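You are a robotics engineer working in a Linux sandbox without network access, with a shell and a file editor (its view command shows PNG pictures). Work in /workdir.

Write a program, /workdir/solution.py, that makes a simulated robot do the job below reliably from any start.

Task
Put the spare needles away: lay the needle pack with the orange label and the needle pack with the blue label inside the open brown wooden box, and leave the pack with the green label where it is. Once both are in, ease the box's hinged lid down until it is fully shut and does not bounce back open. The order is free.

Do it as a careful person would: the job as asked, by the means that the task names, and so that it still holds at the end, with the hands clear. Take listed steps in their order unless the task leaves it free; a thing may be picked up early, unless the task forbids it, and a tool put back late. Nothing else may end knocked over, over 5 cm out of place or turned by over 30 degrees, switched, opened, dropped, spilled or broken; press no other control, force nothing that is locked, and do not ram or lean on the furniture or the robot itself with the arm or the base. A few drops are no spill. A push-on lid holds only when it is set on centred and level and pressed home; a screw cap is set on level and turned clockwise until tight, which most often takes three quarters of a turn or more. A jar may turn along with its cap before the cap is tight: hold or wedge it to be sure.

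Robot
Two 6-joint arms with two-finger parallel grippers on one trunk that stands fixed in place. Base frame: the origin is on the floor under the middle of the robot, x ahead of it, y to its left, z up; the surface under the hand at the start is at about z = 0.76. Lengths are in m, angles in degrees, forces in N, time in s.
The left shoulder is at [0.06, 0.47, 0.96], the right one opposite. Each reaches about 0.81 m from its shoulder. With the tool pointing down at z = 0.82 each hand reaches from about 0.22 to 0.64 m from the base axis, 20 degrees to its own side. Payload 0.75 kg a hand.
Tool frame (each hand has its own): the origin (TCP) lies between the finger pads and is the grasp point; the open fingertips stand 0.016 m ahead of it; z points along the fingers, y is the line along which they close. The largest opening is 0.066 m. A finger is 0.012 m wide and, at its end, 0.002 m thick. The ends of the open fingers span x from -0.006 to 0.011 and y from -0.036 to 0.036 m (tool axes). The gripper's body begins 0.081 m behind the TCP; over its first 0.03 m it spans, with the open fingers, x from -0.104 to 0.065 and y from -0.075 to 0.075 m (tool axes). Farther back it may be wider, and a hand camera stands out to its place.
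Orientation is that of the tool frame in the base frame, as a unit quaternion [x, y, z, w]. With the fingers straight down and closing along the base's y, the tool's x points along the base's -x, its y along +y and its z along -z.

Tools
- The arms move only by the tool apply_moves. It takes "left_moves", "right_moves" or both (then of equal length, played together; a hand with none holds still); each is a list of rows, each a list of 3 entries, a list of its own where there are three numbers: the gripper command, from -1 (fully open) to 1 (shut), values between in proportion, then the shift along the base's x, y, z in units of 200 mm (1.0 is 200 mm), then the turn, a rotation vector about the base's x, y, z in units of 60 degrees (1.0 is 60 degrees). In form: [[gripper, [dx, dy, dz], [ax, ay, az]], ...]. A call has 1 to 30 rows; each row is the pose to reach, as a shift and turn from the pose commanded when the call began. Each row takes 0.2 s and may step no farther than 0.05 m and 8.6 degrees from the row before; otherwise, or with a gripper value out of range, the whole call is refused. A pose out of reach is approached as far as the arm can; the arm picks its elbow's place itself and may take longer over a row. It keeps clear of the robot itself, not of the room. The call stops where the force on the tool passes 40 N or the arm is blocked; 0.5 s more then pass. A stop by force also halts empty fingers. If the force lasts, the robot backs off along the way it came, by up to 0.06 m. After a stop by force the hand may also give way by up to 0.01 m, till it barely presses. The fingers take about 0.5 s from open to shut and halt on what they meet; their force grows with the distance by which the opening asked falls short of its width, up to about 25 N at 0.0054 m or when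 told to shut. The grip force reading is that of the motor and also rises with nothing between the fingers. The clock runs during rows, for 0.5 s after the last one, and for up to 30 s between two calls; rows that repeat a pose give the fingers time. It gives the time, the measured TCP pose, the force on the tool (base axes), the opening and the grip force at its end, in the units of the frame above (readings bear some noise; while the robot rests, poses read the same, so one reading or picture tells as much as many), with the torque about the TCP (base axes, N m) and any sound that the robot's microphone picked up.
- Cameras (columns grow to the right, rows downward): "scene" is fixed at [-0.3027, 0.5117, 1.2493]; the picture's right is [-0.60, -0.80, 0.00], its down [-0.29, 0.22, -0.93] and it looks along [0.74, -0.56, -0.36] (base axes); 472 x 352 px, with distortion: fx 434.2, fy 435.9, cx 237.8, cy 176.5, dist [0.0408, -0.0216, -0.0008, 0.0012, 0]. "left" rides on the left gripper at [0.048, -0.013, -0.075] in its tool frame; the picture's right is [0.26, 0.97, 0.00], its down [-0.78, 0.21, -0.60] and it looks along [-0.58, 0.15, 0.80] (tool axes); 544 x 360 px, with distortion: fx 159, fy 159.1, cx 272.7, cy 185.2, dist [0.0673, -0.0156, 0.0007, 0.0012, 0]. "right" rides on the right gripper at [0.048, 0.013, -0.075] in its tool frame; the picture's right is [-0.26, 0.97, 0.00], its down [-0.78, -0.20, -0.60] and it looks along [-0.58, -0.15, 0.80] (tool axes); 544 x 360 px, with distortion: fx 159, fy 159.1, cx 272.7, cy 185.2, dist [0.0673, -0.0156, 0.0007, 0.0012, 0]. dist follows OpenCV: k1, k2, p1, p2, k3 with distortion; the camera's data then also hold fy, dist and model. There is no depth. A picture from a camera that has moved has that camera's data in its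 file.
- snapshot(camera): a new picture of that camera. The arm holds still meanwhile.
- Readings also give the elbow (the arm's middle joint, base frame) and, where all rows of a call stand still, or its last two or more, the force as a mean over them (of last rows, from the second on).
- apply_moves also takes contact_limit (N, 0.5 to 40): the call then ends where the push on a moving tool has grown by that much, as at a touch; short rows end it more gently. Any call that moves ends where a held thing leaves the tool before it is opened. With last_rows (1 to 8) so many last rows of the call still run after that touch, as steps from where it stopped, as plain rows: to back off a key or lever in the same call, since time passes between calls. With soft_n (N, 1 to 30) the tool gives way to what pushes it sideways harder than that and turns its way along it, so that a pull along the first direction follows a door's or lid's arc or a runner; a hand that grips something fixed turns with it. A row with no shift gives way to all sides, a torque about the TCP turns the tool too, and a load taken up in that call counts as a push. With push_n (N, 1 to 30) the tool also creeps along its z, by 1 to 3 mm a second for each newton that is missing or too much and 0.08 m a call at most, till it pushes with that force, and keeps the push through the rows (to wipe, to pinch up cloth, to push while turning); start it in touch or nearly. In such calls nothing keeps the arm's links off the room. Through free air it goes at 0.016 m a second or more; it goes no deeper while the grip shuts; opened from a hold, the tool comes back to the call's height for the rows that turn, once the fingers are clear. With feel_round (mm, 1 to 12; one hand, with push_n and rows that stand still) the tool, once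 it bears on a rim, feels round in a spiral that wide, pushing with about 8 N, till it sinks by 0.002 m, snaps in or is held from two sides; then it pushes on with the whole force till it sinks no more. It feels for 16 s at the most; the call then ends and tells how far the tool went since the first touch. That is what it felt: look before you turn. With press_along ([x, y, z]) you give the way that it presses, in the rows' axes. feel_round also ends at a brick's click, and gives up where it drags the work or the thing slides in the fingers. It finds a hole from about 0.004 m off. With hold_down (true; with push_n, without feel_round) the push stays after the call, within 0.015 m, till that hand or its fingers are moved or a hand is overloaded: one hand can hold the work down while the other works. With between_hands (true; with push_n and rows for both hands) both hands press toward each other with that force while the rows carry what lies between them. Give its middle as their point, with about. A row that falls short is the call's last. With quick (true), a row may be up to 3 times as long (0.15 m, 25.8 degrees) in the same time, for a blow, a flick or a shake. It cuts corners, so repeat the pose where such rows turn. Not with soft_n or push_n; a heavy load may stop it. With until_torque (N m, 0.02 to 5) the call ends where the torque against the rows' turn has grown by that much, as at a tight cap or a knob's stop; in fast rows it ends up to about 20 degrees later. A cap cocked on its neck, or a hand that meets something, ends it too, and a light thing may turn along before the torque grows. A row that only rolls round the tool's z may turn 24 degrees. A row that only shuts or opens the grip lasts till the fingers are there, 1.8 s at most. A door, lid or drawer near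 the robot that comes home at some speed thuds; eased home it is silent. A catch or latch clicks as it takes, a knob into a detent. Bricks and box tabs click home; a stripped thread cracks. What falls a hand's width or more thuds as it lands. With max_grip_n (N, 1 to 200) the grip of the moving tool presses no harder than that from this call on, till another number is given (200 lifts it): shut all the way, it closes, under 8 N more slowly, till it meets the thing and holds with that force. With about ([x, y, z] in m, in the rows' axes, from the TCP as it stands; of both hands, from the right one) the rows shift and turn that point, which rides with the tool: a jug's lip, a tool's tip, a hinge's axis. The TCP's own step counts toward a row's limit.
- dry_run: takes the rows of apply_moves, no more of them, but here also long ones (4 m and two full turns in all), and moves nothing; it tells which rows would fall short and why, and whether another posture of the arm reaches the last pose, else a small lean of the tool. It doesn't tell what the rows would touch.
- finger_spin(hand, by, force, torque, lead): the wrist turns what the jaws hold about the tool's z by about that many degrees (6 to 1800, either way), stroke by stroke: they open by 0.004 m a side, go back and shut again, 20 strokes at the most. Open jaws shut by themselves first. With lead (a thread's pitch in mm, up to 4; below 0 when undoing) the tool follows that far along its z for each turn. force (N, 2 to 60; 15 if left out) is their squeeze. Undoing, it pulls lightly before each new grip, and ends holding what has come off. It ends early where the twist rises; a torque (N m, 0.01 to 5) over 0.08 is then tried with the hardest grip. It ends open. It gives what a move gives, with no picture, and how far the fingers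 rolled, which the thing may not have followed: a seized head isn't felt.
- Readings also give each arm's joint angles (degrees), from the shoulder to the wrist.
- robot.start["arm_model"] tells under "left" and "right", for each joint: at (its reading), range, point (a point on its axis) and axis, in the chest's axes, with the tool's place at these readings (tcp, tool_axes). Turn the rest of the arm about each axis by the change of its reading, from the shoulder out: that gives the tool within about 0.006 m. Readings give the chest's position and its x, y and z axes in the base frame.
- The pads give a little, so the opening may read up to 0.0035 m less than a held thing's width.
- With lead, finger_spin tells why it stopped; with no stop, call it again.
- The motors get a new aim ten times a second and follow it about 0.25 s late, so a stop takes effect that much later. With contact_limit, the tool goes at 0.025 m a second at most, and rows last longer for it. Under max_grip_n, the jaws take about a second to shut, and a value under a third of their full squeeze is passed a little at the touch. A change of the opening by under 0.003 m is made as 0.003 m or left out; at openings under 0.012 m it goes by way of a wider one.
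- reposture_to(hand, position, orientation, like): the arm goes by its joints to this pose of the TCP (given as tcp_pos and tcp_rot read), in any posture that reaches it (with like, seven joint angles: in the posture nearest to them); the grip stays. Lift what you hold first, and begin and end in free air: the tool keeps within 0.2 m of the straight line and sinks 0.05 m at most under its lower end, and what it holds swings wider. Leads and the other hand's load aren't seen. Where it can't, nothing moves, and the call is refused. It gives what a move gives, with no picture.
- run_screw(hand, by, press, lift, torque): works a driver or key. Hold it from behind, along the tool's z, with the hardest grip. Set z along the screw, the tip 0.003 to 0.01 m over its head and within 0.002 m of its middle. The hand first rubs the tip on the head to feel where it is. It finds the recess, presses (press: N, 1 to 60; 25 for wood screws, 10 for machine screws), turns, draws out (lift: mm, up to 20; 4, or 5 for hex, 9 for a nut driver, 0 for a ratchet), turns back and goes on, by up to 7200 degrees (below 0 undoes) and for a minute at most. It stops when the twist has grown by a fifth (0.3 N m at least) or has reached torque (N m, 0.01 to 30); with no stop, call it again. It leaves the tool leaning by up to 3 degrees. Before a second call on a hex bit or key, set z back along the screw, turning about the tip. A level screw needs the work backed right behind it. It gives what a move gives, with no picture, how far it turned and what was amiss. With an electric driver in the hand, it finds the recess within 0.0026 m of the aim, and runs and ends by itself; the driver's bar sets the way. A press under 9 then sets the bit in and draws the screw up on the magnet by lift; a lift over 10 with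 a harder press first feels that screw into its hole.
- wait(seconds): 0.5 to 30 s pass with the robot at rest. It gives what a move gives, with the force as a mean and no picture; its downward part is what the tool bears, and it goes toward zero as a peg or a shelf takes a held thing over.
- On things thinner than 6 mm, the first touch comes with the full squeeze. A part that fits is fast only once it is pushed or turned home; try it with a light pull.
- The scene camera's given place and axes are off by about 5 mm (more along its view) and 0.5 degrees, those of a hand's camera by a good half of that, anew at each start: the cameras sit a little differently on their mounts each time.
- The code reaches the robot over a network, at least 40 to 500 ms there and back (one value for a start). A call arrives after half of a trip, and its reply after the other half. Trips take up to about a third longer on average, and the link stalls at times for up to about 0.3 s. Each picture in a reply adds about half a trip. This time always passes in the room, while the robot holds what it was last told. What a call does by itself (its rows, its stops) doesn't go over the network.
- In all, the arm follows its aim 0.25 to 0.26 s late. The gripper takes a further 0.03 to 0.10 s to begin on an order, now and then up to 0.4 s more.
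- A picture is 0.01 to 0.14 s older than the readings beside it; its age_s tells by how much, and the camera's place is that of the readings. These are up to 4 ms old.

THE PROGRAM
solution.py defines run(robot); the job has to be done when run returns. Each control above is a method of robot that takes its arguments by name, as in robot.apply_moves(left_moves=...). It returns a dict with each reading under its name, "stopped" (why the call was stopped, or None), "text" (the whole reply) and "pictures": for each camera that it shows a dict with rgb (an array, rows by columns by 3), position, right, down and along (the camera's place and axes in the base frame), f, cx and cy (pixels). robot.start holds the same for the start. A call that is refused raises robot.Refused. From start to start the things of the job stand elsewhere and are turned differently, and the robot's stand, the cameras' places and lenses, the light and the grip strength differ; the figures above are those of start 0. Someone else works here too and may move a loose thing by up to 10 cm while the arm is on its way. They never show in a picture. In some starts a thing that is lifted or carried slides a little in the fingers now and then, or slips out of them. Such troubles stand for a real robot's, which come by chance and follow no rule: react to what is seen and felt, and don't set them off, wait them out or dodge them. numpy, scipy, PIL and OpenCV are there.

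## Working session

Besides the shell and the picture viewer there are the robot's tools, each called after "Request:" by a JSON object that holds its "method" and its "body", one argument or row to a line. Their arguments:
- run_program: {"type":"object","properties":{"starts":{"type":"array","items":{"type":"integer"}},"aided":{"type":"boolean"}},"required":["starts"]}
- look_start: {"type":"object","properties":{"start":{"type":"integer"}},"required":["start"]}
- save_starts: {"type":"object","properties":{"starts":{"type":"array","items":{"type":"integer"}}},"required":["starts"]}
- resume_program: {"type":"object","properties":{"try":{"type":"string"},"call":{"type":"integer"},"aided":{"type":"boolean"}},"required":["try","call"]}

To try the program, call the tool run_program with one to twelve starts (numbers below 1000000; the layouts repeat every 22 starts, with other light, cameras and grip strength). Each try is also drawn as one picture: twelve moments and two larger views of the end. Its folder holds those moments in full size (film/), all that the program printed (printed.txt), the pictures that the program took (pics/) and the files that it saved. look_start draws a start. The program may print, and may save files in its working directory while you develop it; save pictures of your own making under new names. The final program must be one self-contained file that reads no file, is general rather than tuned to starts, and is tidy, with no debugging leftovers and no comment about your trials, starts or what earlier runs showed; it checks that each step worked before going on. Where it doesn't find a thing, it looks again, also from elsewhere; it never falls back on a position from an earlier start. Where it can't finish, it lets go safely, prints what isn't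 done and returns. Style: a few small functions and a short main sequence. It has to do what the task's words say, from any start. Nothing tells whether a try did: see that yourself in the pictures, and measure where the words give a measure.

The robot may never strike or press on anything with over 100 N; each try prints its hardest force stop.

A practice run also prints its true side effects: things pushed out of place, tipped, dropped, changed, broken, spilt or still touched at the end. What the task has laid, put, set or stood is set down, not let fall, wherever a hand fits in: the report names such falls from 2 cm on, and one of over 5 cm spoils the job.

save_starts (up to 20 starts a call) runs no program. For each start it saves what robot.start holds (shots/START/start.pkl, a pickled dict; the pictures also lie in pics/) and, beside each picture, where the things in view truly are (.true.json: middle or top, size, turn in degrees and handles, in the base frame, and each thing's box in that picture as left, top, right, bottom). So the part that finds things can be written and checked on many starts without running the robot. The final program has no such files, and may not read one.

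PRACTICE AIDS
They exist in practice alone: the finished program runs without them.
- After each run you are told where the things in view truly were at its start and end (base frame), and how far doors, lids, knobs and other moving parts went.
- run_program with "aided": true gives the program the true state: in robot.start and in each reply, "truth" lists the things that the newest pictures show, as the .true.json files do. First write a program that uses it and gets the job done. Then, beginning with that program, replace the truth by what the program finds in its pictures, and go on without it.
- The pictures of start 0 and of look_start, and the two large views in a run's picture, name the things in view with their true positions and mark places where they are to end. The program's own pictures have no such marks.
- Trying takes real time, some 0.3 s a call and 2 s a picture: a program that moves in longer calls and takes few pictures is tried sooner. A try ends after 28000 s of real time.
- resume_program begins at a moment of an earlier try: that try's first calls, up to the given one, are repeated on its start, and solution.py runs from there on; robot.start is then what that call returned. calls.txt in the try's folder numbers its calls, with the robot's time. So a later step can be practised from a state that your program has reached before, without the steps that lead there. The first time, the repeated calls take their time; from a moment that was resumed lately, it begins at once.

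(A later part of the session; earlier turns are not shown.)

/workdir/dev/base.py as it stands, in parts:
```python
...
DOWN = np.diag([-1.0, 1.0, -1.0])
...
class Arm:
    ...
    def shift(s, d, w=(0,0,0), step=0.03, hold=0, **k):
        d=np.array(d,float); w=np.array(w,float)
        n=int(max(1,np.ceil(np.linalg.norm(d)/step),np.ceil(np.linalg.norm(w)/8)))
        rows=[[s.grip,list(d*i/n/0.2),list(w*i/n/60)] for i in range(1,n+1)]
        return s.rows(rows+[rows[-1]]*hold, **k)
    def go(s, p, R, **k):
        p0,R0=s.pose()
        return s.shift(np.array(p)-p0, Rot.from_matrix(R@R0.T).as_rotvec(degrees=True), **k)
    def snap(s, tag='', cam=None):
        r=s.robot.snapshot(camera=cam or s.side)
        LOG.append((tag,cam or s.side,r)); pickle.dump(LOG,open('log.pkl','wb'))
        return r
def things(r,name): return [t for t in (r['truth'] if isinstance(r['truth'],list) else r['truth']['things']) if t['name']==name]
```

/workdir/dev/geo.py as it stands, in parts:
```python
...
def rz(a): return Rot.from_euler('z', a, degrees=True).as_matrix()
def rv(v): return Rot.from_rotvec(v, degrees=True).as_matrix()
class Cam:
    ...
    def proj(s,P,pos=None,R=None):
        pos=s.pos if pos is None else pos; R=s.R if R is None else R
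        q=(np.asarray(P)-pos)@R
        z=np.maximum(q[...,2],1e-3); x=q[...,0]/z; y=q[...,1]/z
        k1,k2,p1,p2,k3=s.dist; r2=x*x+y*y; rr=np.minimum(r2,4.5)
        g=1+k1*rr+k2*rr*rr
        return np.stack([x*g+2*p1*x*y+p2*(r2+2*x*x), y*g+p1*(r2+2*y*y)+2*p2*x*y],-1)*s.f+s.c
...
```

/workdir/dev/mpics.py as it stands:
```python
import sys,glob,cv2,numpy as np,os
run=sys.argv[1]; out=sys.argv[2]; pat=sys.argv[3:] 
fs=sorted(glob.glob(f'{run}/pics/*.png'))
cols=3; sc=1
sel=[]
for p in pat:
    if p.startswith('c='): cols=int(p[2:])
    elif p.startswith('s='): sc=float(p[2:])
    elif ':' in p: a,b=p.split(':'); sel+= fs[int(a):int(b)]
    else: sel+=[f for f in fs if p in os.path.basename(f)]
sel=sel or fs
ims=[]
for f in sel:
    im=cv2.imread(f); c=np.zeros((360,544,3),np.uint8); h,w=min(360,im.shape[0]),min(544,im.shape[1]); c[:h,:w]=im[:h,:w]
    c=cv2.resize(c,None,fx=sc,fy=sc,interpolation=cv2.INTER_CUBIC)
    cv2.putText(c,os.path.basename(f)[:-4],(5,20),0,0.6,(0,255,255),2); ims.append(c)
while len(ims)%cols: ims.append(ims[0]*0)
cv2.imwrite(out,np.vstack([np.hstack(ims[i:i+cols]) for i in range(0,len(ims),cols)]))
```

View /workdir/dev/a.png

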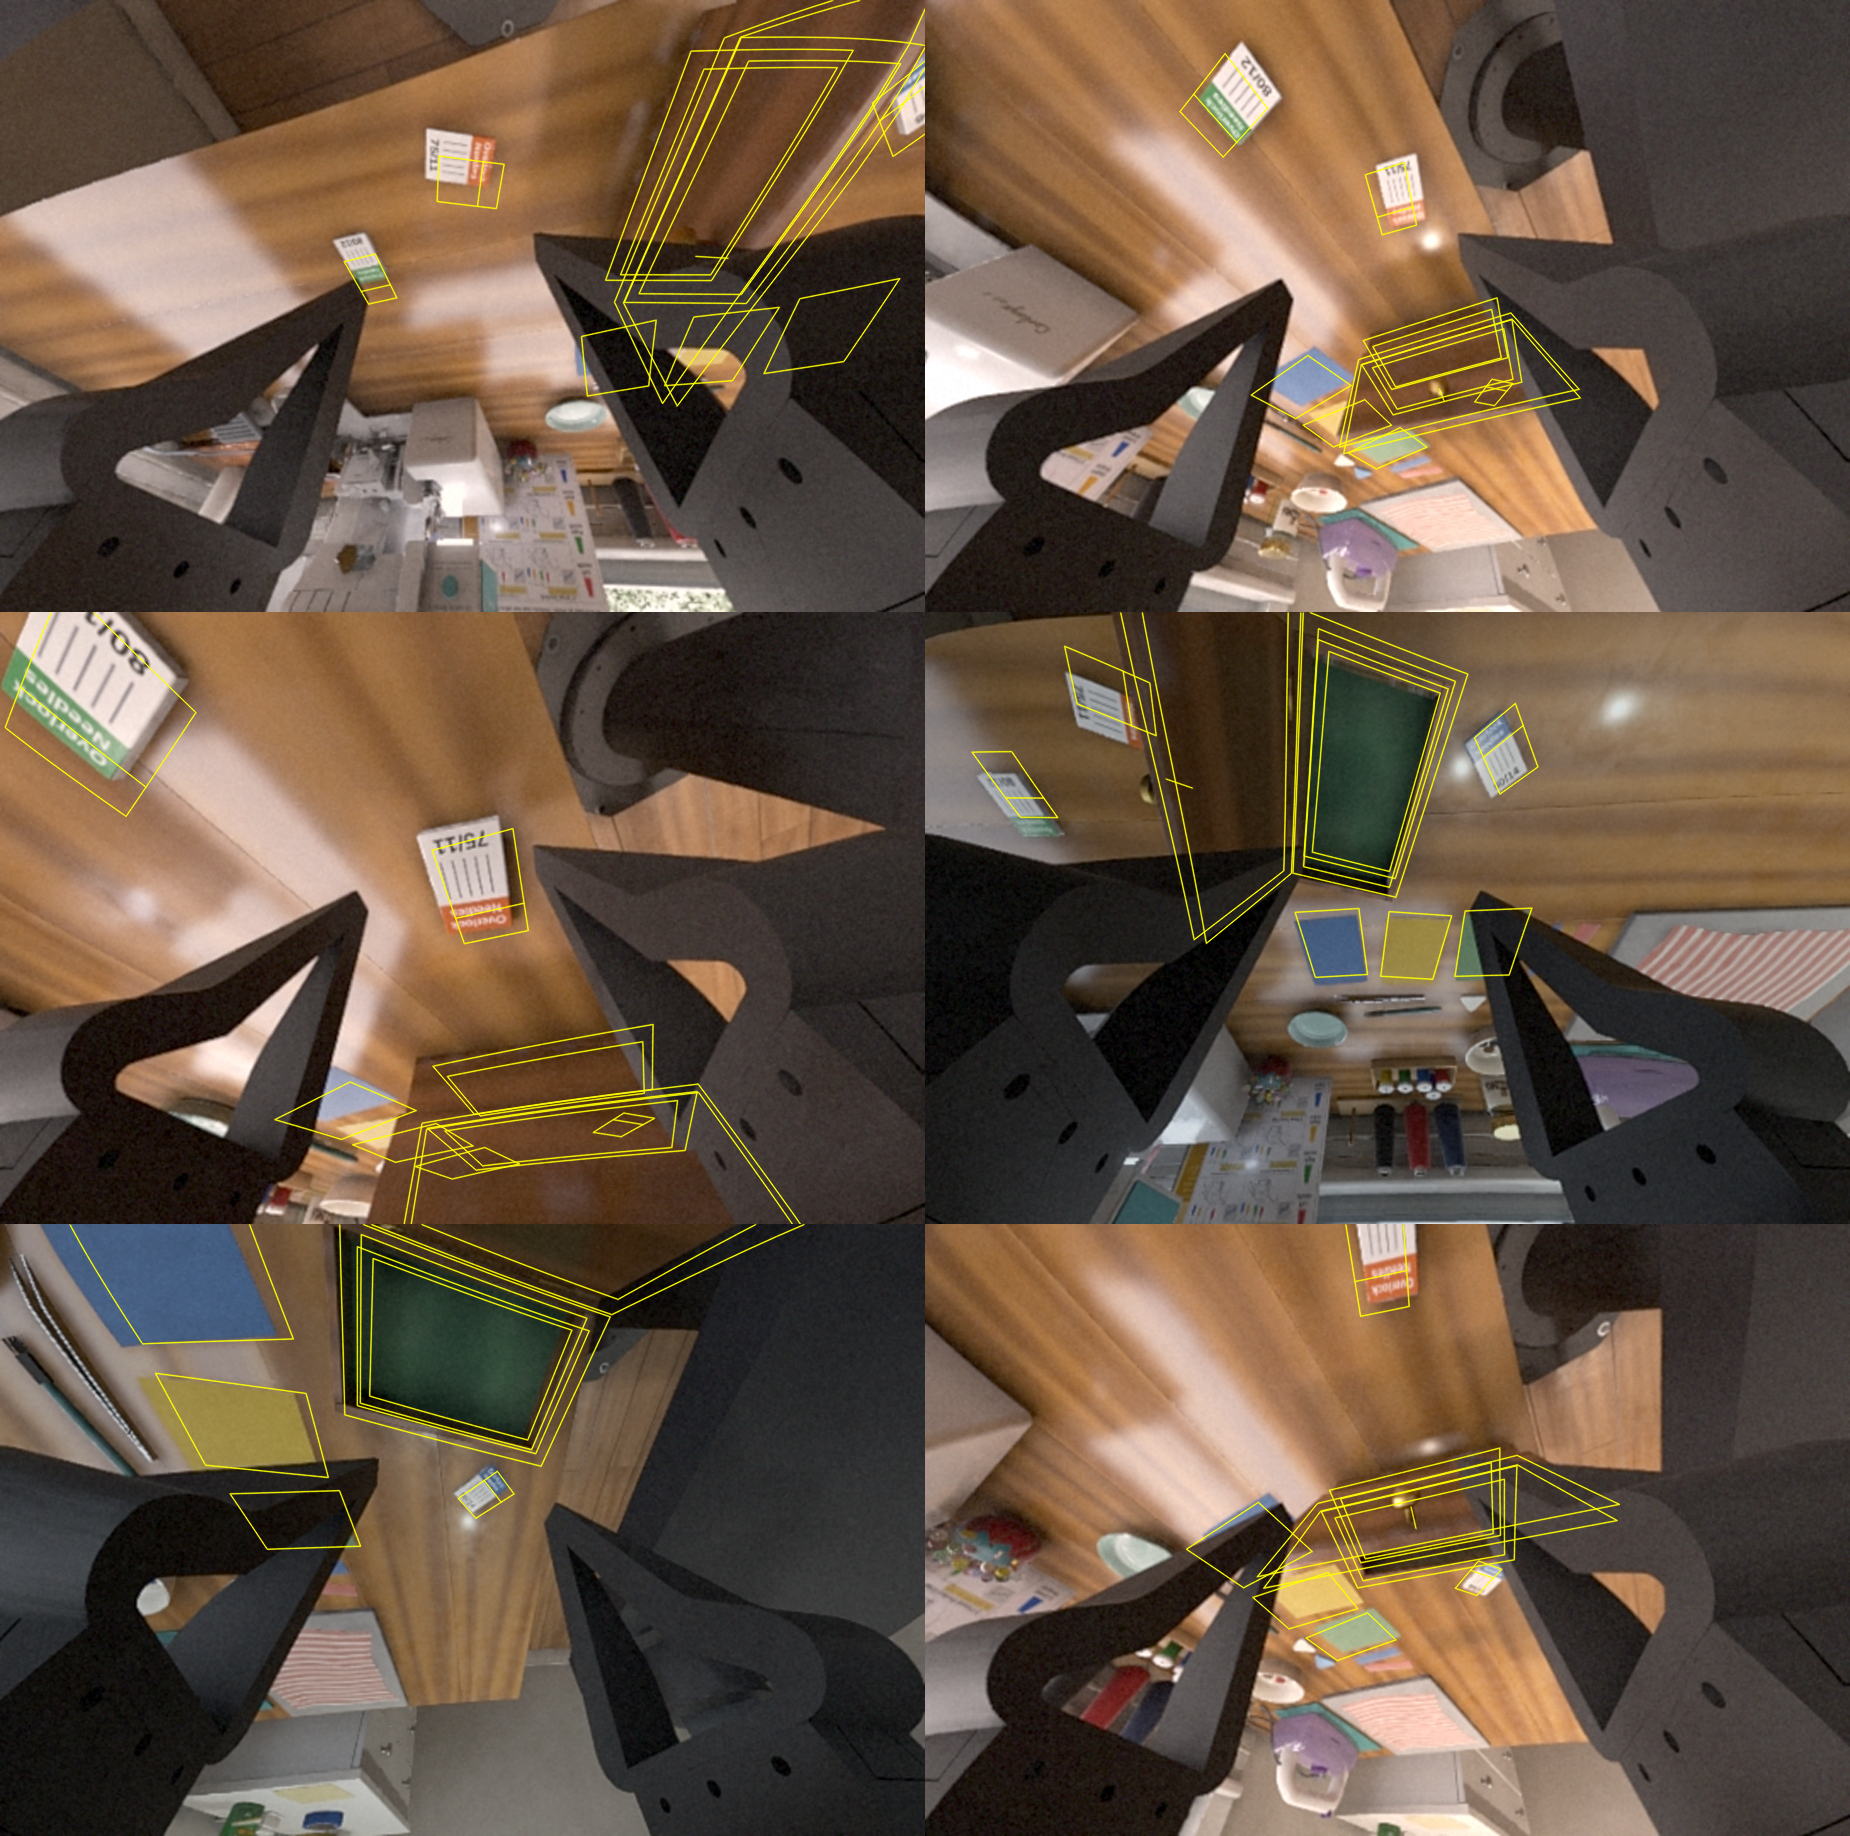

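```bash
cd /workdir; cat >> dev/geo.py <<'E'
def corners_of(t):
    if 'own_corners' in t:
        return np.array(t['own_corners']) if 'swatch' in t['name'] else None
    if t['name'] in('needle pack','needle box') and 'centre' in t and t.get('tilt',0)==0:
        s=np.array(t['size'])/2
        P=np.array([[a,b,c] for a in(-1,1) for b in(-1,1) for c in(-1,1)])*s
        c=np.array(t['centre'],float); c[2]=np.mean(t['foot_top_z'])
        return P@rz(t['yaw']).T+c
def true_pose(cam,truth,tcp):
    obs=[(corners_of(t),np.array(t['box'],float)) for t in truth if 'box' in t and corners_of(t) is not None]
    def res(x):
        Q=rv(x[3:]); R=Q@cam.R; pos=tcp+x[:3]/1000+Q@(cam.pos-tcp); out=[x[:3]/30,x[3:]/20]
        for P,b in obs:
            uv=cam.proj(P,pos,R); e=np.r_[uv.min(0),uv.max(0)]-b
            ok=(np.abs(b-[272,180,272,180])<[290,200,290,200])
            out.append(e*ok/0.6)
        return np.concatenate(out)
    r=least_squares(res,np.zeros(6),loss='soft_l1')
    cov=np.linalg.inv(r.jac.T@r.jac)
    return r.x,np.sqrt(np.diag(cov)),len(obs),np.sqrt(np.mean(r.fun**2))
MOUNT={'left':np.array([.048,-.013,-.075]),'right':np.array([.048,.013,-.075])}
AX={'left':Rot.from_matrix(np.array([[.26,.97,0],[-.78,.21,-.6],[-.58,.15,.8]]).T).as_matrix(),'right':Rot.from_matrix(np.array([[-.26,.97,0],[-.78,-.2,-.6],[-.58,-.15,.8]]).T).as_matrix()}
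def tcp_of(cam,side):
    Rt=cam.R@AX[side].T; return cam.pos-Rt@MOUNT[side],Rt
E
cat > dev/err.py <<'E'
from geo import *
np.set_printoptions(precision=1,suppress=True,linewidth=200)
L=pickle.load(open('runs/004_start0/log.pkl','rb'))
for tag,c,r in L:
    if c=='scene': continue
    cam=Cam(r['pictures'][c]); tcp,Rt=tcp_of(cam,c)
    x,sd,n,rms=true_pose(cam,r['truth'],tcp)
    print(tag,c,np.round(tcp*1000),x,sd,n,round(rms,2))
for s in range(40):
    d=pickle.load(open(f'shots/{s}/start.pkl','rb'))
    for c in ('left','right'):
        cam=Cam(d['pictures'][c]); tcp=np.array(d[c+'_tcp_pos']); Rt=Rot.from_quat(d[c+'_tcp_rot']).as_matrix()
        x,sd,n,rms=true_pose(cam,json.load(open(f'shots/{s}/pics/000_{c}.true.json'))['things'],tcp)
        print(s,c,x,sd,n,round(rms,2),'mount',(cam.pos-tcp)@Rt*1000, Rot.from_matrix(Rt.T@cam.R@AX[c].T).as_rotvec(degrees=True),cam.f[0])
E
python3 dev/err.py
```

```text
a right [ 316. -123.  959.] [0. 0. 0. 0. 0. 0.] [30. 30. 30. 20. 20. 20.] 0 0.0
b right [ 317. -140.  965.] [0. 0. 0. 0. 0. 0.] [30. 30. 30. 20. 20. 20.] 0 0.0
h0.12 right [ 314. -146.  879.] [0. 0. 0. 0. 0. 0.] [30. 30. 30. 20. 20. 20.] 0 0.0
h0.07 right [ 317. -142.  833.] [0. 0. 0. 0. 0. 0.] [30. 30. 30. 20. 20. 20.] 0 0.0
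h0.045 right [ 316. -142.  808.] [0. 0. 0. 0. 0. 0.] [30. 30. 30. 20. 20. 20.] 0 0.0
g-0.5 right [ 315. -143.  807.] [0. 0. 0. 0. 0. 0.] [30. 30. 30. 20. 20. 20.] 0 0.0
g0 right [ 314. -144.  806.] [0. 0. 0. 0. 0. 0.] [30. 30. 30. 20. 20. 20.] 0 0.0
g0.5 right [ 315. -144.  806.] [0. 0. 0. 0. 0. 0.] [30. 30. 30. 20. 20. 20.] 0 0.0
g1 right [ 315. -145.  806.] [0. 0. 0. 0. 0. 0.] [30. 30. 30. 20. 20. 20.] 0 0.0
box left [380. 101. 988.] [0. 0. 0. 0. 0. 0.] [30. 30. 30. 20. 20. 20.] 0 0.0
box left [379. 103. 942.] [0. 0. 0. 0. 0. 0.] [30. 30. 30. 20. 20. 20.] 0 0.0
box left [382. 100. 980.] [0. 0. 0. 0. 0. 0.] [30. 30. 30. 20. 20. 20.] 0 0.0
box left [379. 105. 931.] [0. 0. 0. 0. 0. 0.] [30. 30. 30. 20. 20. 20.] 0 0.0
knob right [ 353.  -71. 1023.] [0. 0. 0. 0. 0. 0.] [30. 30. 30. 20. 20. 20.] 0 0.0
knob right [354. -42. 955.] [0. 0. 0. 0. 0. 0.] [30. 30. 30. 20. 20. 20.] 0 0.0
knob right [352. -64. 911.] [0. 0. 0. 0. 0. 0.] [30. 30. 30. 20. 20. 20.] 0 0.0
0 left [-3.9  0.3  3.  -0.1  1.3 -1.8] [3.4 2.8 3.7 0.6 0.5 0.2] 5 35.52 mount [ 47.7 -12.7 -75.9] [-0.   0.   0.1] 159.0
0 right [ 1.6 12.4 -0.1 -2.5 -5.1 -0.7] [1.7 1.4 0.8 0.2 0.4 0.1] 6 15.0 mount [ 48.5  12.7 -74.1] [-0.   0.2  0. ] 159.0
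1 left [-4.8 -4.3  2.7  2.3 -3.3 -4.2] [3.6 3.8 1.7 0.6 0.7 0.2] 7 5.99 mount [ 47.3 -12.7 -75.8] [-0.1  0.1  0. ] 159.0
1 right [-54.8  19.    0.2  -9.  -12.6  -1.2] [12.5  3.9  1.9  0.8  2.9  0.2] 5 14.99 mount [ 48.3  12.5 -74.1] [0.  0.2 0.2] 159.0
2 left [112.5  -7.2  31.4   4.1  19.8  -2. ] [17.5  8.6  9.7  1.6  3.1  0.6] 6 30.25 mount [ 48.2 -12.1 -76.2] [-0.1  0.1  0.1] 159.0
2 right [ 0.4 -1.2  6.4  0.   2.5 -5.2] [1.9 2.6 1.3 0.5 0.4 0.2] 5 18.35 mount [ 47.9  12.2 -74.1] [-0.2  0.1  0.1] 159.0
3 left [ 4.1  3.5 -0.2 -2.1 -0.7  1.7] [3.2 2.  1.6 0.3 0.5 0.2] 6 10.3 mount [ 48.9 -13.1 -76.1] [-0.2  0.1  0.2] 159.0
3 right [  5.9 -13.4  -1.8  -1.1  -0.9  -1.3] [7.5 2.  2.8 0.3 1.4 0.4] 4 7.23 mount [ 47.7  13.4 -73.9] [-0.1  0.2  0.2] 159.0
4 left [-3.   0.1 -6.  -2.2  0.5  3.7] [2.  2.6 1.5 0.5 0.4 0.2] 7 3.79 mount [ 48.7 -12.9 -76.2] [-0.1  0.3  0.1] 159.0
4 right [-4.   3.8  2.4  4.1  2.7  2.3] [3.9 4.  2.5 0.5 0.7 0.3] 5 3.07 mount [ 48.1  13.3 -74. ] [-0.1  0.1  0. ] 159.0
5 left [0. 0. 0. 0. 0. 0.] [30. 30. 30. 20. 20. 20.] 0 0.0 mount [ 48.9 -13.  -75.7] [-0.   0.1  0.2] 159.0
5 right [-17.7   4.1 -31.7  -8.5  -6.1   4.1] [15.4  9.  20.5  2.   3.3  0.6] 3 0.82 mount [ 48.3  13.2 -74.3] [0.1 0.2 0.2] 159.0
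6 left [ -1.9 -10.9  12.6   2.1   0.    3.6] [ 7.5 10.7  4.3  1.9  1.6  0.6] 4 11.57 mount [ 48.6 -12.1 -75.8] [-0.1  0.1  0.1] 159.0
6 right [ 8.7 -3.6 -0.  -1.   0.4  0.9] [4.5 2.4 1.5 0.3 0.8 0.1] 6 4.16 mount [ 47.8  12.5 -74.2] [-0.1  0.2  0.2] 159.0
7 left [-3.3  1.6 -0.7 -2.  -0.5  1.3] [3.5 2.7 3.1 0.4 0.6 0.2] 5 0.97 mount [ 49.  -13.  -75.7] [-0.2 -0.   0.2] 159.0
7 right [ 4.4 -2.9  1.8 -1.7 -0.1 -2.9] [3.5 2.5 1.2 0.4 0.7 0.2] 5 20.11 mount [ 48.   13.3 -74.2] [-0.   0.1  0.2] 159.0
8 left [ 6.2 -3.9 -3.8  1.9 -1.9  1.9] [7.  2.8 3.1 0.3 1.2 0.2] 4 8.39 mount [ 48.2 -13.4 -75.9] [-0.1  0.2  0.1] 159.0
8 right [10.1 -1.9 -0.2 -2.9 -3.8 -0.9] [15.   2.2  5.   0.3  2.8  0.4] 4 3.51 mount [ 48.2  13.1 -74.4] [0.  0.1 0.1] 159.0
9 left [ 5.2 -9.6  7.4 -8.4  3.   2.8] [5.8 4.3 3.2 0.7 1.  0.3] 5 11.03 mount [ 48.  -11.9 -76.2] [-0.1  0.1  0. ] 159.0
9 right [24.1  1.3 -3.3  0.6  4.1 -3. ] [2.2 1.7 1.2 0.3 0.5 0.2] 7 31.55 mount [ 47.9  12.4 -74.1] [-0.1  0.1  0.1] 159.0
10 left [ 1.6 -1.7 10.6  1.   0.9  5.5] [2.5 1.7 1.4 0.2 0.5 0.2] 5 14.2 mount [ 47.6 -12.2 -75.9] [-0.1  0.1 -0.1] 159.0
10 right [ 7.1  1.7  6.4  0.1  1.9 -6.6] [4.4 2.8 1.4 0.4 1.  0.2] 6 18.62 mount [ 48.2  12.3 -74.3] [-0.   0.1  0. ] 159.0
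11 left [-5.7 -8.   1.9 -2.2 -0.7 -1.1] [3.3 2.1 2.  0.3 0.5 0.1] 7 1.02 mount [ 47.6 -12.8 -75.7] [0.1 0.1 0.1] 159.0
11 right [-2.8  2.4  1.6 -2.4 -1.4  4.9] [2.3 2.2 0.9 0.4 0.5 0.1] 6 29.45 mount [ 48.6  12.5 -74.4] [0.  0.2 0. ] 159.0
12 left [11.  10.4  0.3  1.4  2.7 -1.3] [3.2 1.7 1.9 0.2 0.6 0.2] 7 4.18 mount [ 48.6 -12.2 -76.2] [-0.1  0.1  0.1] 159.0
12 right [ 49.9 -52.6  18.4   6.6   9.4  -2.8] [11.6  9.3  3.   1.6  2.2  0.4] 5 25.65 mount [ 48.3  12.7 -73.7] [0.1 0.1 0. ] 159.0
13 left [-3.1  5.9 -8.7  1.3 -0.2 -2. ] [4.1 2.1 2.2 0.3 0.7 0.2] 7 2.21 mount [ 47.7 -12.2 -76.2] [-0.2  0.2 -0. ] 159.0
13 right [  4.  -12.8   7.5  -0.2   3.8  -0.1] [3.8 2.7 1.6 0.3 0.7 0.2] 6 20.39 mount [ 48.2  12.1 -74.1] [-0.1  0.1  0.1] 159.0
14 left [-13.1  38.4   0.6  -3.8  -1.2  -1.6] [5.1 2.3 2.5 0.4 1.1 0.2] 6 19.61 mount [ 48.2 -12.1 -76.3] [-0.1  0.2  0. ] 159.0
14 right [ 0.4  1.4  1.9 -0.3  1.6 -0. ] [4.1 2.1 1.7 0.3 0.7 0.1] 6 3.29 mount [ 48.1  12.5 -74. ] [-0.1  0.1  0.1] 159.0
15 left [ 5.7  4.   6.2 -0.8  3.9 -1.1] [4.4 2.4 2.1 0.4 0.8 0.1] 6 7.5 mount [ 48.6 -12.7 -75.4] [-0.   0.1  0.1] 159.0
15 right [12.2 -4.7  5.7  0.6  2.7  0.4] [4.2 2.  1.7 0.4 0.8 0.1] 7 22.53 mount [ 47.7  12.9 -74.5] [0.1 0.1 0. ] 159.0
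16 left [-5.3 -2.   3.5 -2.4  0.9  1.1] [2.3 1.3 1.7 0.2 0.4 0.1] 6 9.9 mount [ 48.8 -12.9 -75.9] [-0.   0.2  0.2] 159.0
16 right [ 4.7 -0.1  5.5  2.4  2.1  2.6] [ 8.7  7.7 11.5  1.8  1.3  0.7] 2 0.22 mount [ 48.   12.7 -74.5] [-0.   0.2  0.1] 159.0
17 left [ 2.9  4.5 -6.4 -1.2  1.1 -4.5] [4.  2.3 2.8 0.3 0.6 0.2] 6 3.16 mount [ 47.5 -12.2 -75.8] [-0.   0.1  0.1] 159.0
17 right [-3.4 -3.6  2.4  1.   2.1 -3.1] [2.  1.3 0.7 0.2 0.5 0.1] 5 15.48 mount [ 48.2  12.2 -74.4] [-0.1  0.1  0.2] 159.0
18 left [-0.4  8.   2.3  1.2  2.  -0.6] [2.  1.6 1.3 0.3 0.4 0.2] 6 2.62 mount [ 47.4 -12.3 -76.1] [-0.1  0.1  0.1] 159.0
18 right [ 0.6 -7.4  1.3 -1.3  2.7  0.1] [3.8 2.3 1.  0.3 0.8 0.2] 4 4.08 mount [ 48.7  12.2 -74.2] [-0.   0.1  0.1] 159.0
19 left [ 4.  10.8  9.  -3.2  4.6  1. ] [3.5 6.7 2.3 1.3 0.7 0.8] 5 14.78 mount [ 49.  -12.9 -75.9] [-0.1  0.2  0.1] 159.0
19 right [ 3.6  0.5  3.5  5.   2.6 -0.4] [2.6 2.  1.  0.3 0.5 0.1] 6 19.07 mount [ 47.8  12.8 -74.2] [0.  0.1 0.1] 159.0
20 left [ 4.4 -5.2 -1.7 -0.9 -0.2 -1.9] [5.2 3.1 2.2 0.5 1.  0.1] 6 8.14 mount [ 47.8 -12.1 -76.3] [-0.   0.2  0.1] 159.0
20 right [10.3 -1.4  2.2  2.1  2.1  0.2] [2.7 1.8 0.9 0.3 0.6 0.1] 7 17.05 mount [ 48.6  12.5 -74.3] [0.  0.1 0.2] 159.0
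21 left [  4.2 -10.5   2.9  -0.3  -1.1  -0.1] [7.5 4.7 5.2 1.  1.9 0.3] 4 13.43 mount [ 48.2 -12.4 -76. ] [-0.1  0.1  0.1] 159.0
21 right [  7.9 -10.3  -5.6  -2.2   1.2   2.2] [2.5 7.6 5.4 1.1 0.5 0.1] 4 10.64 mount [ 47.7  12.6 -74.3] [-0.2  0.1  0.2] 159.0
22 left [ -8.6   3.  -12.3  -0.9   0.6  -1.1] [5.1 2.2 4.3 0.5 1.  0.3] 4 20.8 mount [ 48.  -12.  -75.8] [-0.   0.1  0.1] 159.0
22 right [ 1.1  6.  -3.7 -2.1 -4.2 -1. ] [1.6 1.4 0.8 0.2 0.4 0.1] 6 13.89 mount [ 48.   12.6 -74.3] [0.  0.1 0.1] 159.0
23 left [47.5 22.2  8.5 -0.5  6.1 -5.9] [13.2  9.8  6.9  1.7  2.3  0.5] 5 23.39 mount [ 48.4 -13.  -75.6] [-0.1  0.2  0.2] 159.0
23 right [-42.3  13.   -1.7  -7.4  -9.2  -0.7] [2.5 1.7 1.6 0.4 0.7 0.1] 7 26.53 mount [ 47.9  12.8 -74.5] [-0.   0.2  0.1] 159.0
24 left [ 1.1 -5.6  7.   1.3  1.   1.8] [5.3 3.4 3.4 0.5 0.6 0.3] 6 19.68 mount [ 47.7 -12.7 -75.8] [-0.  -0.   0.1] 159.0
24 right [ 5.1 -1.3  7.3  0.2  3.4 -5. ] [3.4 2.8 1.3 0.5 0.7 0.2] 4 2.57 mount [ 48.8  12.7 -74.2] [-0.   0.1  0.2] 159.0
25 left [ 0.3 -3.9  0.5 -1.2 -0.9  2.2] [2.7 1.7 0.9 0.2 0.4 0.1] 6 9.06 mount [ 48.8 -13.2 -76. ] [-0.1  0.1 -0. ] 159.0
25 right [-86.7  12.5 -12.9  -4.7 -22.6  -3.1] [39.  13.8 17.3  2.7 10.   0.7] 4 14.59 mount [ 48.   13.2 -74.2] [-0.  0.  0.] 159.0
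26 left [ 5.7 -5.1  9.  -1.6  2.   3. ] [5.5 2.3 2.5 0.3 0.9 0.2] 4 2.87 mount [ 48.7 -12.2 -76. ] [-0.1  0.2  0. ] 159.0
26 right [-5.5  3.8  5.5  4.1  2.6  1.7] [8.6 4.3 4.1 0.6 1.6 0.3] 4 1.08 mount [ 47.7  12.6 -74.4] [0.1 0.1 0.1] 159.0
27 left [0. 0. 0. 0. 0. 0.] [30. 30. 30. 20. 20. 20.] 0 0.0 mount [ 48.7 -12.9 -76.1] [-0.1 -0.   0.1] 159.0
27 right [-0.4 -8.1  2.4 -4.6  1.8  3.6] [5.7 9.2 5.5 1.4 1.  0.5] 3 0.2 mount [ 47.9  12.9 -74.6] [-0.1  0.   0.1] 159.0
28 left [-52.5  -5.2  -0.5   1.7  -8.9  -1.4] [6.1 8.6 6.9 1.7 1.9 0.7] 3 9.1 mount [ 47.5 -12.3 -76. ] [-0.2  0.2  0.1] 159.0
28 right [ 51.2 -19.2  -5.5   1.6  11.1   1.8] [5.  6.9 5.1 1.5 1.3 0.1] 5 26.71 mount [ 48.4  12.2 -74.4] [-0.1  0.2  0.1] 159.0
29 left [ 3.2 -2.2 -3.3 -1.5  0.4  1.3] [3.3 3.5 3.5 0.5 0.6 0.2] 5 0.83 mount [ 49.  -13.1 -76.1] [-0.2  0.2  0.2] 159.0
29 right [ 13.1 -10.9  -0.2  -1.6   0.8  -3.1] [6.8 4.5 2.  0.6 1.  0.2] 5 15.35 mount [ 48.2  13.3 -73.9] [-0.   0.1  0.1] 159.0
30 left [20.1  7.6 -1.7  1.3  1.   1.9] [12.3  3.8  3.8  0.5  2.   0.2] 4 2.35 mount [ 48.4 -13.6 -75.9] [-0.1  0.2  0.1] 159.0
30 right [-13.2   2.   -8.5  -3.7  -7.3  -1.1] [11.9  5.   4.9  0.7  2.2  0.5] 4 2.5 mount [ 48.3  13.2 -74.6] [-0.   0.3  0.1] 159.0
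31 left [ 0.  -5.2  5.1 -7.4  4.6  2.2] [6.6 2.2 2.9 0.3 1.  0.2] 5 1.03 mount [ 48.7 -12.5 -75.7] [-0.   0.2  0.1] 159.0
31 right [-16.9   5.5   7.1  -0.2  -4.1  -2.8] [6.8 1.7 1.  0.3 1.6 0.1] 5 24.85 mount [ 47.7  12.9 -74.5] [0.  0.2 0.1] 159.0
32 left [12.3 16.2  5.3 -1.   2.1  4.9] [7.7 7.  3.6 1.  1.3 0.4] 6 15.14 mount [ 48.6 -12.4 -76. ] [-0.2  0.1  0.1] 159.0
32 right [12.  -1.6 10.1 -0.5  3.1 -7. ] [3.  3.2 2.8 0.5 0.6 0.2] 6 11.28 mount [ 47.9  12.7 -74.3] [-0.1  0.2  0.2] 159.0
33 left [87.9  4.4 27.3 -2.7 12.7 -3.9] [13.9 13.7 16.4  2.8  1.8  1.1] 5 33.67 mount [ 47.6 -12.5 -75.6] [-0.1 -0.   0. ] 159.0
33 right [-0.7 -0.2  6.3 -2.3 -0.9  4.9] [2.4 2.2 0.9 0.4 0.5 0.1] 5 25.06 mount [ 48.1  12.5 -74.5] [-0.2 -0.   0. ] 159.0
34 left [-2.2  9.   5.7  1.3  1.5 -1.3] [6.7 3.6 4.8 0.5 1.2 0.3] 4 2.83 mount [ 48.6 -12.4 -75.6] [-0.1  0.2  0.2] 159.0
34 right [ 95.3 -38.4  -2.3   4.2  20.   -5.7] [9.  5.4 3.6 1.  1.7 0.4] 3 3.03 mount [ 48.2  12.7 -74.4] [0.  0.2 0.1] 159.0
35 left [ 2.6  1.6  2.7  1.6  0.7 -2.6] [2.8 1.7 1.3 0.2 0.5 0.1] 7 3.69 mount [ 48.8 -13.2 -75.7] [-0.2  0.1  0.1] 159.0
35 right [ 0.3 -7.8  4.9  0.   2.7 -0.5] [6.6 3.2 3.1 0.5 1.3 0.2] 4 0.73 mount [ 48.2  13.4 -74.3] [-0.1  0.1  0.1] 159.0
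36 left [-4.6  8.4 -3.6  1.3  0.3 -0.1] [4.8 4.3 2.3 0.9 1.3 0.2] 4 12.42 mount [ 47.8 -12.7 -75.7] [-0.1  0.1  0.1] 159.0
36 right [-3.7 -1.2 -2.4 -0.1  1.3 -0. ] [3.3 1.9 1.6 0.3 0.6 0.1] 6 2.59 mount [ 48.3  12.6 -74.4] [0.  0.2 0.2] 159.0
37 left [ 5.6  5.7  2.  -1.7  3.1 -1.1] [6.7 3.9 3.3 0.6 1.1 0.2] 5 3.53 mount [ 48.9 -12.8 -75.9] [-0.1  0.1  0.1] 159.0
37 right [ 2.6 -2.2  2.3 -0.4 -0.1  0.3] [2.7 1.3 1.  0.3 0.6 0.1] 6 25.01 mount [ 47.6  13.2 -74.5] [-0.   0.1  0.2] 159.0
38 left [-7.   3.5 -5.3 -3.5 -2.1  0.8] [7.8 7.2 5.2 1.2 1.6 0.5] 3 7.96 mount [ 48.5 -13.2 -76. ] [-0.   0.2  0.2] 159.0
38 right [ 22.7 -32.1 -36.    9.9   5.    3.4] [11.1 17.1 22.   4.   1.6  0.9] 3 21.46 mount [ 48.2  13.2 -74.1] [0.  0.1 0.3] 159.0
39 left [-10.3   5.3  -4.6  -1.4   0.5  -3.5] [3.5 1.9 2.2 0.3 0.5 0.2] 6 1.76 mount [ 47.5 -12.4 -76.1] [-0.2  0.2  0.1] 159.0
39 right [-1.5 -0.3  2.5  1.   2.1 -3.1] [2.3 1.3 0.8 0.2 0.5 0.1] 5 16.04 mount [ 48.5  12.1 -74.1] [-0.2  0.2  0.2] 159.0
```

```bash
cd /workdir; cat dev/base.py > solution.py; cat >> solution.py <<'E'
def lidstate(R):
    r=robot_.snapshot(camera='scene')
    print('      lid',[ (t['now'],t['handles']) for t in things(r,'needle box lid')],[(t['centre'],t['yaw'],t['tilt']) for t in things(r,'needle box') if 'centre' in t], [l for l in R.last['text'].split('\n') if not l.startswith(('left','right','chest','time'))])
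def run(robot):
    global robot_; robot_=robot
    R=Arm(robot,'right'); L=Arm(robot,'left')
    L.go([0.35,0.4,1.05],DOWN)
    B=rz(165); c=np.array([0.38,0.077,0.76])
    Rg=rz(75)@DOWN
    P=lambda *v: c+B@np.array(v)
    R.grip=1
    R.go(P(0.04,0.12,0.25),Rg)
    for i in range(4): R.go(P(0.04,0.12,0.16),Rg,hold=1)
    for i in range(3): R.go(P(0.04,0.117,0.157),Rg,hold=1)
    for i in range(3): R.go(P(0.04,0.12,0.16),Rg,hold=1)
    lidstate(R)
    for k in range(8):
        R.shift(B@[0,-0.01,0],step=0.004); lidstate(R)
    robot.wait(seconds=2); lidstate(R)
    R.shift([0,0,0.1]); lidstate(R)
    R.grip=-1
    R.go(P(0,0.0,0.2),Rg); R.snap('closed')
    R.go(P(0,-0.03,0.13),Rg); R.snap('closed')
    R.go(P(0,-0.03,0.13),rz(0)@DOWN); R.snap('closed')
    R.go(P(0,-0.045,0.10),rz(-15)@DOWN); R.snap('closed')
E
```

```text
(no output)
```

Request:
{"method": "run_program", "body": {
  "starts": [0],
  "aided": true
}}

```text
start 0: the program ran to its end; ended at 35 s after 41 calls; force stops 0; side effects: none; picture: runs/005_start0/film.png
truly, at the start (base frame, m): needle pack middle [0.317, -0.122, 0.763], turned -21.0 degrees; needle box top [0.38, 0.077, 0.766], turned 165.0 degrees; needle pack middle [0.355, 0.206, 0.763], turned 127.0 degrees; needle box lid middle [0.361, 0.009, 0.864], turned to 100.0 degrees (shut 0.0, open 100.0); needle box middle [0.38, 0.077, 0.782], turned 165.0 degrees; needle pack middle [0.385, -0.252, 0.763], turned -90.0 degrees; fabric offcut middle [0.595, 0.322, 0.761], its own corners [[0.547, 0.332, 0.761], [0.551, 0.308, 0.761], [0.643, 0.313, 0.761], [0.638, 0.338, 0.761]], 100% lying open; fabric offcut middle [0.594, 0.361, 0.761], its own corners [[0.55, 0.383, 0.761], [0.548, 0.359, 0.761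], [0.638, 0.341, 0.761], [0.64, 0.365, 0.761]], 100% lying open; jersey swatch middle [0.59, 0.244, 0.76], its own corners [[0.525, 0.285, 0.76], [0.529, 0.2, 0.76], [0.654, 0.204, 0.76], [0.65, 0.288, 0.76]], 100% lying open; woven swatch middle [0.59, 0.019, 0.761], its own corners [[0.524, 0.059, 0.761], [0.53, -0.026, 0.761], [0.655, -0.02, 0.761], [0.649, 0.064, 0.761]], 100% lying open; woven swatch middle [0.595, 0.134, 0.761], its own corners [[0.536, 0.183, 0.761], [0.529, 0.099, 0.761], [0.653, 0.085, 0.761], [0.66, 0.169, 0.761]], 100% lying open; tailors chalk middle [0.702, 0.296, 0.763], turned -60.0 degrees; tailors chalk middle [0.703, 0.235, 0.763], turned -90.0 degrees; needle air button middle [0.746, -0.24, 0.983], slid to -0.0 (shut 0.0, open 0.003); striped fabric middle [0.667, 0.586, 0.773], its own corners [[0.543, 0.731, 0.773], [0.546, 0.457, 0.775], [0.774, 0.45, 0.773], [0.77, 0.723, 0.773]], 100% lying open; tweezers middle [0.688, 0.08, 0.764], turned -90.0 degrees
truly, at the end (base frame, m): needle pack middle [0.317, -0.122, 0.763], turned -21.0 degrees; needle box top [0.38, 0.077, 0.766], turned 165.0 degrees; needle pack middle [0.355, 0.206, 0.763], turned 127.0 degrees; needle box lid middle [0.381, 0.081, 0.812], turned to 2.6 degrees (shut 0.0, open 100.0); needle box middle [0.38, 0.077, 0.782], turned 165.0 degrees; woven swatch middle [0.59, 0.019, 0.761], its own corners [[0.524, 0.059, 0.761], [0.53, -0.026, 0.761], [0.655, -0.02, 0.761], [0.649, 0.064, 0.761]], 100% lying open; woven swatch middle [0.595, 0.134, 0.761], its own corners [[0.536, 0.183, 0.761], [0.529, 0.099, 0.761], [0.653, 0.085, 0.761], [0.66, 0.169, 0.761]], 100% lying open; needle pack middle [0.385, -0.252, 0.763], turned -90.0 degrees; jersey swatch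 middle [0.59, 0.244, 0.76], its own corners [[0.525, 0.285, 0.76], [0.529, 0.2, 0.76], [0.654, 0.204, 0.76], [0.65, 0.288, 0.76]], 100% lying open; fabric offcut middle [0.594, 0.361, 0.761], its own corners [[0.55, 0.383, 0.761], [0.548, 0.359, 0.761], [0.638, 0.341, 0.761], [0.64, 0.365, 0.761]], 100% lying open; fabric offcut middle [0.595, 0.322, 0.761], its own corners [[0.547, 0.332, 0.761], [0.551, 0.308, 0.761], [0.643, 0.313, 0.761], [0.638, 0.338, 0.761]], 100% lying open; tweezer leg middle [0.682, 0.088, 0.764], turned to -0.0 degrees (shut 0.0, open 5.0); tweezers middle [0.688, 0.08, 0.764], turned -90.0 degrees; lint brush middle [0.721, 0.119, 0.765], turned -85.0 degrees; tailors chalk middle [0.703, 0.235, 0.763], turned -90.0 degrees
truly, parts that move: needle box lid turns from 0 (shut) to 100 (open) degrees: 100 at the start, 2.6 to 100 on the way, 2.6 at the end; needle air button slides from 0 (shut) to 3 (open) mm: -0 at the start, -0 to -0 on the way, -0 at the end; tweezer leg turns from 0 (shut) to 5 (open) degrees: -0 at the start, -0 to -0 on the way, -0 at the end
ap 0.0 18.6 stop None []
   right t 14.9 p [0.3113, -0.0288, 0.918] rot [-0.2  0.1 74.8] F [12.3, 20.5, 0.5] gap 0.0 18.8 stop None []
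      lid [(100.0, [[0.355, -0.014, 0.901]])] [([0.38, 0.077, 0.782], 165.0, 0)] []
   right t 16.4 p [0.3147, -0.0203, 0.9328] rot [ 0.6 -1.6 74.5] F [-12.2, -22.1, -3.8] gap 0.0 18.6 stop None []
      lid [(100.0, [[0.355, -0.014, 0.901]])] [([0.38, 0.077, 0.782], 165.0, 0)] []
   right t 17.8 p [0.3174, -0.0109, 0.933] rot [ 0.6 -1.6 74.5] F [-10.5, -22.5, -6.0] gap 0.0 19.1 stop None []
      lid [(100.0, [[0.355, -0.014, 0.901]])] [([0.38, 0.077, 0.782], 165.0, 0)] []
   right t 19.2 p [0.3194, -0.0013, 0.934] rot [ 0.6 -1.7 74.5] F [-12.7, -24.2, -5.2] gap 0.0 18.9 stop None []
      lid [(98.8, [[0.356, -0.012, 0.902]])] [([0.38, 0.077, 0.782], 165.0, 0)] []
   right t 20.6 p [0.3221, 0.0079, 0.9333] rot [ 0.5 -1.6 74.5] F [-13.5, -25.4, -5.5] gap 0.0 18.5 stop None []
      lid [(93.6, [[0.358, -0.004, 0.905]])] [([0.38, 0.077, 0.782], 165.0, 0)] []
   right t 22.1 p [0.3251, 0.0181, 0.9329] rot [ 0.5 -1.6 74.5] F [-13.6, -26.9, -5.7] gap 0.0 18.4 stop None []
      lid [(88.2, [[0.36, 0.005, 0.907]])] [([0.38, 0.077, 0.782], 165.0, 0)] []
   right t 23.5 p [0.3275, 0.0276, 0.9333] rot [ 0.6 -1.6 74.5] F [-15.3, -29.9, -6.9] gap 0.0 19.0 stop None []
      lid [(83.7, [[0.363, 0.013, 0.908]])] [([0.38, 0.077, 0.782], 165.0, 0)] []
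   right t 24.9 p [0.3304, 0.0367, 0.9317] rot [ 0.6 -1.5 74.5] F [-16.4, -30.0, -7.6] gap 0.0 18.5 stop None []
      lid [(79.0, [[0.365, 0.021, 0.909]])] [([0.38, 0.077, 0.782], 165.0, 0)] []
   right t 26.3 p [0.3336, 0.0477, 0.9319] rot [ 0.6 -1.5 74.6] F [-7.8, -15.0, -1.6] gap 0.0 19.2 stop None []
      lid [(2.6, [[0.392, 0.119, 0.832]])] [([0.38, 0.077, 0.782], 165.0, 0)] []
      lid [(2.6, [[0.392, 0.119, 0.832]])] [([0.38, 0.077, 0.782], 165.0, 0)] []
   right t 30.1 p [0.3333, 0.0477, 0.9337] rot [ 0.6 -1.5 74.6] F [-4.1, -9.6, -0.1] gap 0.0 18.7 stop None []
      lid [(2.6, [[0.392, 0.119, 0.832]])] [([0.38, 0.077, 0.782], 165.0, 0)] []
   right t 31.8 p [0.3335, 0.0474, 0.9338] rot [ 0.4 -1.5 74.6] F [-0.4, -0.5, 1.9] gap 0.0657 0.0 stop None []
   right t 32.8 p [0.3335, 0.0476, 0.9319] rot [ 0.4 -1.4 74.6] F [0.0, 0.0, 1.5] gap 0.0657 0.1 stop None []
   right t 33.9 p [0.3332, 0.0487, 0.9316] rot [ 0.6 -1.5 73.7] F [0.2, 0.5, 1.8] gap 0.0657 0.1 stop None []
   right t 34.9 p [0.3337, 0.0491, 0.9311] rot [ 0.5 -1.6 71.8] F [-0.7, -0.9, 1.5] gap 0.0657 0.0 stop None []
```

```bash
cd /workdir; head -c 3000 runs/005_start0/printed.txt; python3 dev/mpics.py runs/005_start0 dev/a.png -8:100 c=3 s=1.2
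```

```text
   left t 1.4 p [0.3529, 0.3969, 1.0504] rot [ 0.1  0.5 -0.2] F [14.4, -5.1, 5.2] gap 0.0659 0.0 stop None []
   right t 4.0 p [0.3112, -0.031, 1.0129] rot [ 0.9  1.1 74.5] F [-13.6, -22.7, -9.6] gap 0.0 18.0 stop None []
   right t 5.7 p [0.3098, -0.0271, 0.9249] rot [ 0.5 -0.5 75.4] F [4.6, 5.0, 6.3] gap 0.0 18.3 stop None []
   right t 6.7 p [0.31, -0.0287, 0.9195] rot [-0.1  0.  75.3] F [0.6, -0.8, 3.3] gap 0.0 19.2 stop None []
   right t 7.7 p [0.3099, -0.0288, 0.9192] rot [-0.1  0.  74.9] F [-2.5, -4.1, 2.1] gap 0.0 19.5 stop None []
   right t 8.8 p [0.3095, -0.0289, 0.9179] rot [-0.2  0.2 74.9] F [-6.8, -10.5, -1.5] gap 0.0 18.4 stop None []
   right t 9.8 p [0.3098, -0.0265, 0.9162] rot [ 0.   0.2 74.9] F [-11.1, -19.9, -3.6] gap 0.0 19.4 stop None []
   right t 10.8 p [0.3109, -0.0254, 0.9166] rot [ 0.1  0.1 75.3] F [-4.7, -6.6, 1.2] gap 0.0 18.5 stop None []
   right t 11.9 p [0.3111, -0.0253, 0.9169] rot [ 0.   0.1 75. ] F [-12.0, -20.6, -4.3] gap 0.0 19.0 stop None []
   right t 12.9 p [0.3108, -0.0277, 0.9131] rot [-0.1  0.5 75. ] F [6.5, 14.3, 1.9] gap 0.0 18.3 stop None []
   right t 13.9 p [0.3108, -0.0293, 0.913] rot [-0.5  0.9 75. ] F [7.6, 14.2, -0.9] gap 0.0 18.6 stop None []
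   right t 14.9 p [0.3113, -0.0288, 0.918] rot [-0.2  0.1 74.8] F [12.3, 20.5, 0.5] gap 0.0 18.8 stop None []
      lid [(100.0, [[0.355, -0.014, 0.901]])] [([0.38, 0.077, 0.782], 165.0, 0)] []
   right t 16.4 p [0.3147, -0.0203, 0.9328] rot [ 0.6 -1.6 74.5] F [-12.2, -22.1, -3.8] gap 0.0 18.6 stop None []
      lid [(100.0, [[0.355, -0.014, 0.901]])] [([0.38, 0.077, 0.782], 165.0, 0)] []
   right t 17.8 p [0.3174, -0.0109, 0.933] rot [ 0.6 -1.6 74.5] F [-10.5, -22.5, -6.0] gap 0.0 19.1 stop None []
      lid [(100.0, [[0.355, -0.014, 0.901]])] [([0.38, 0.077, 0.782], 165.0, 0)] []
   right t 19.2 p [0.3194, -0.0013, 0.934] rot [ 0.6 -1.7 74.5] F [-12.7, -24.2, -5.2] gap 0.0 18.9 stop None []
      lid [(98.8, [[0.356, -0.012, 0.902]])] [([0.38, 0.077, 0.782], 165.0, 0)] []
   right t 20.6 p [0.3221, 0.0079, 0.9333] rot [ 0.5 -1.6 74.5] F [-13.5, -25.4, -5.5] gap 0.0 18.5 stop None []
      lid [(93.6, [[0.358, -0.004, 0.905]])] [([0.38, 0.077, 0.782], 165.0, 0)] []
   right t 22.1 p [0.3251, 0.0181, 0.9329] rot [ 0.5 -1.6 74.5] F [-13.6, -26.9, -5.7] gap 0.0 18.4 stop None []
      lid [(88.2, [[0.36, 0.005, 0.907]])] [([0.38, 0.077, 0.782], 165.0, 0)] []
   right t 23.5 p [0.3275, 0.0276, 0.9333] rot [ 0.6 -1.6 74.5] F [-15.3, -29.9, -6.9] gap 0.0 19.0 stop None []
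      lid [(83.7, [[0.363, 0.013, 0.908]])] [([0.38, 0.077, 0.782], 165.0, 0)] []
   right t 24.9 p [0.3304, 0.0367, 0.9317] rot [ 0.6 -1.5 74.5] F [-16.4, -30.0, -7.6] gap 0.0 18.5 stop None []
      lid [(79.0, [[0.365, 0.021, 0.909]])] [([0.38, 0.077, 0.782], 165.0, 0)] []
   right t 26.3 p [0.3336, 0.0477, 0.9319] rot [ 0.6 -1.5 74.6] F [-7.8, -15.0, -1.6] gap 0.0 19.2 stop None []
      lid [(2.6, [[0.392, 0.119, 0.832]])] [([0.38, 0.077, 0.782], 165.0, 0)] []
      lid [(2.6, [[0.392,
```

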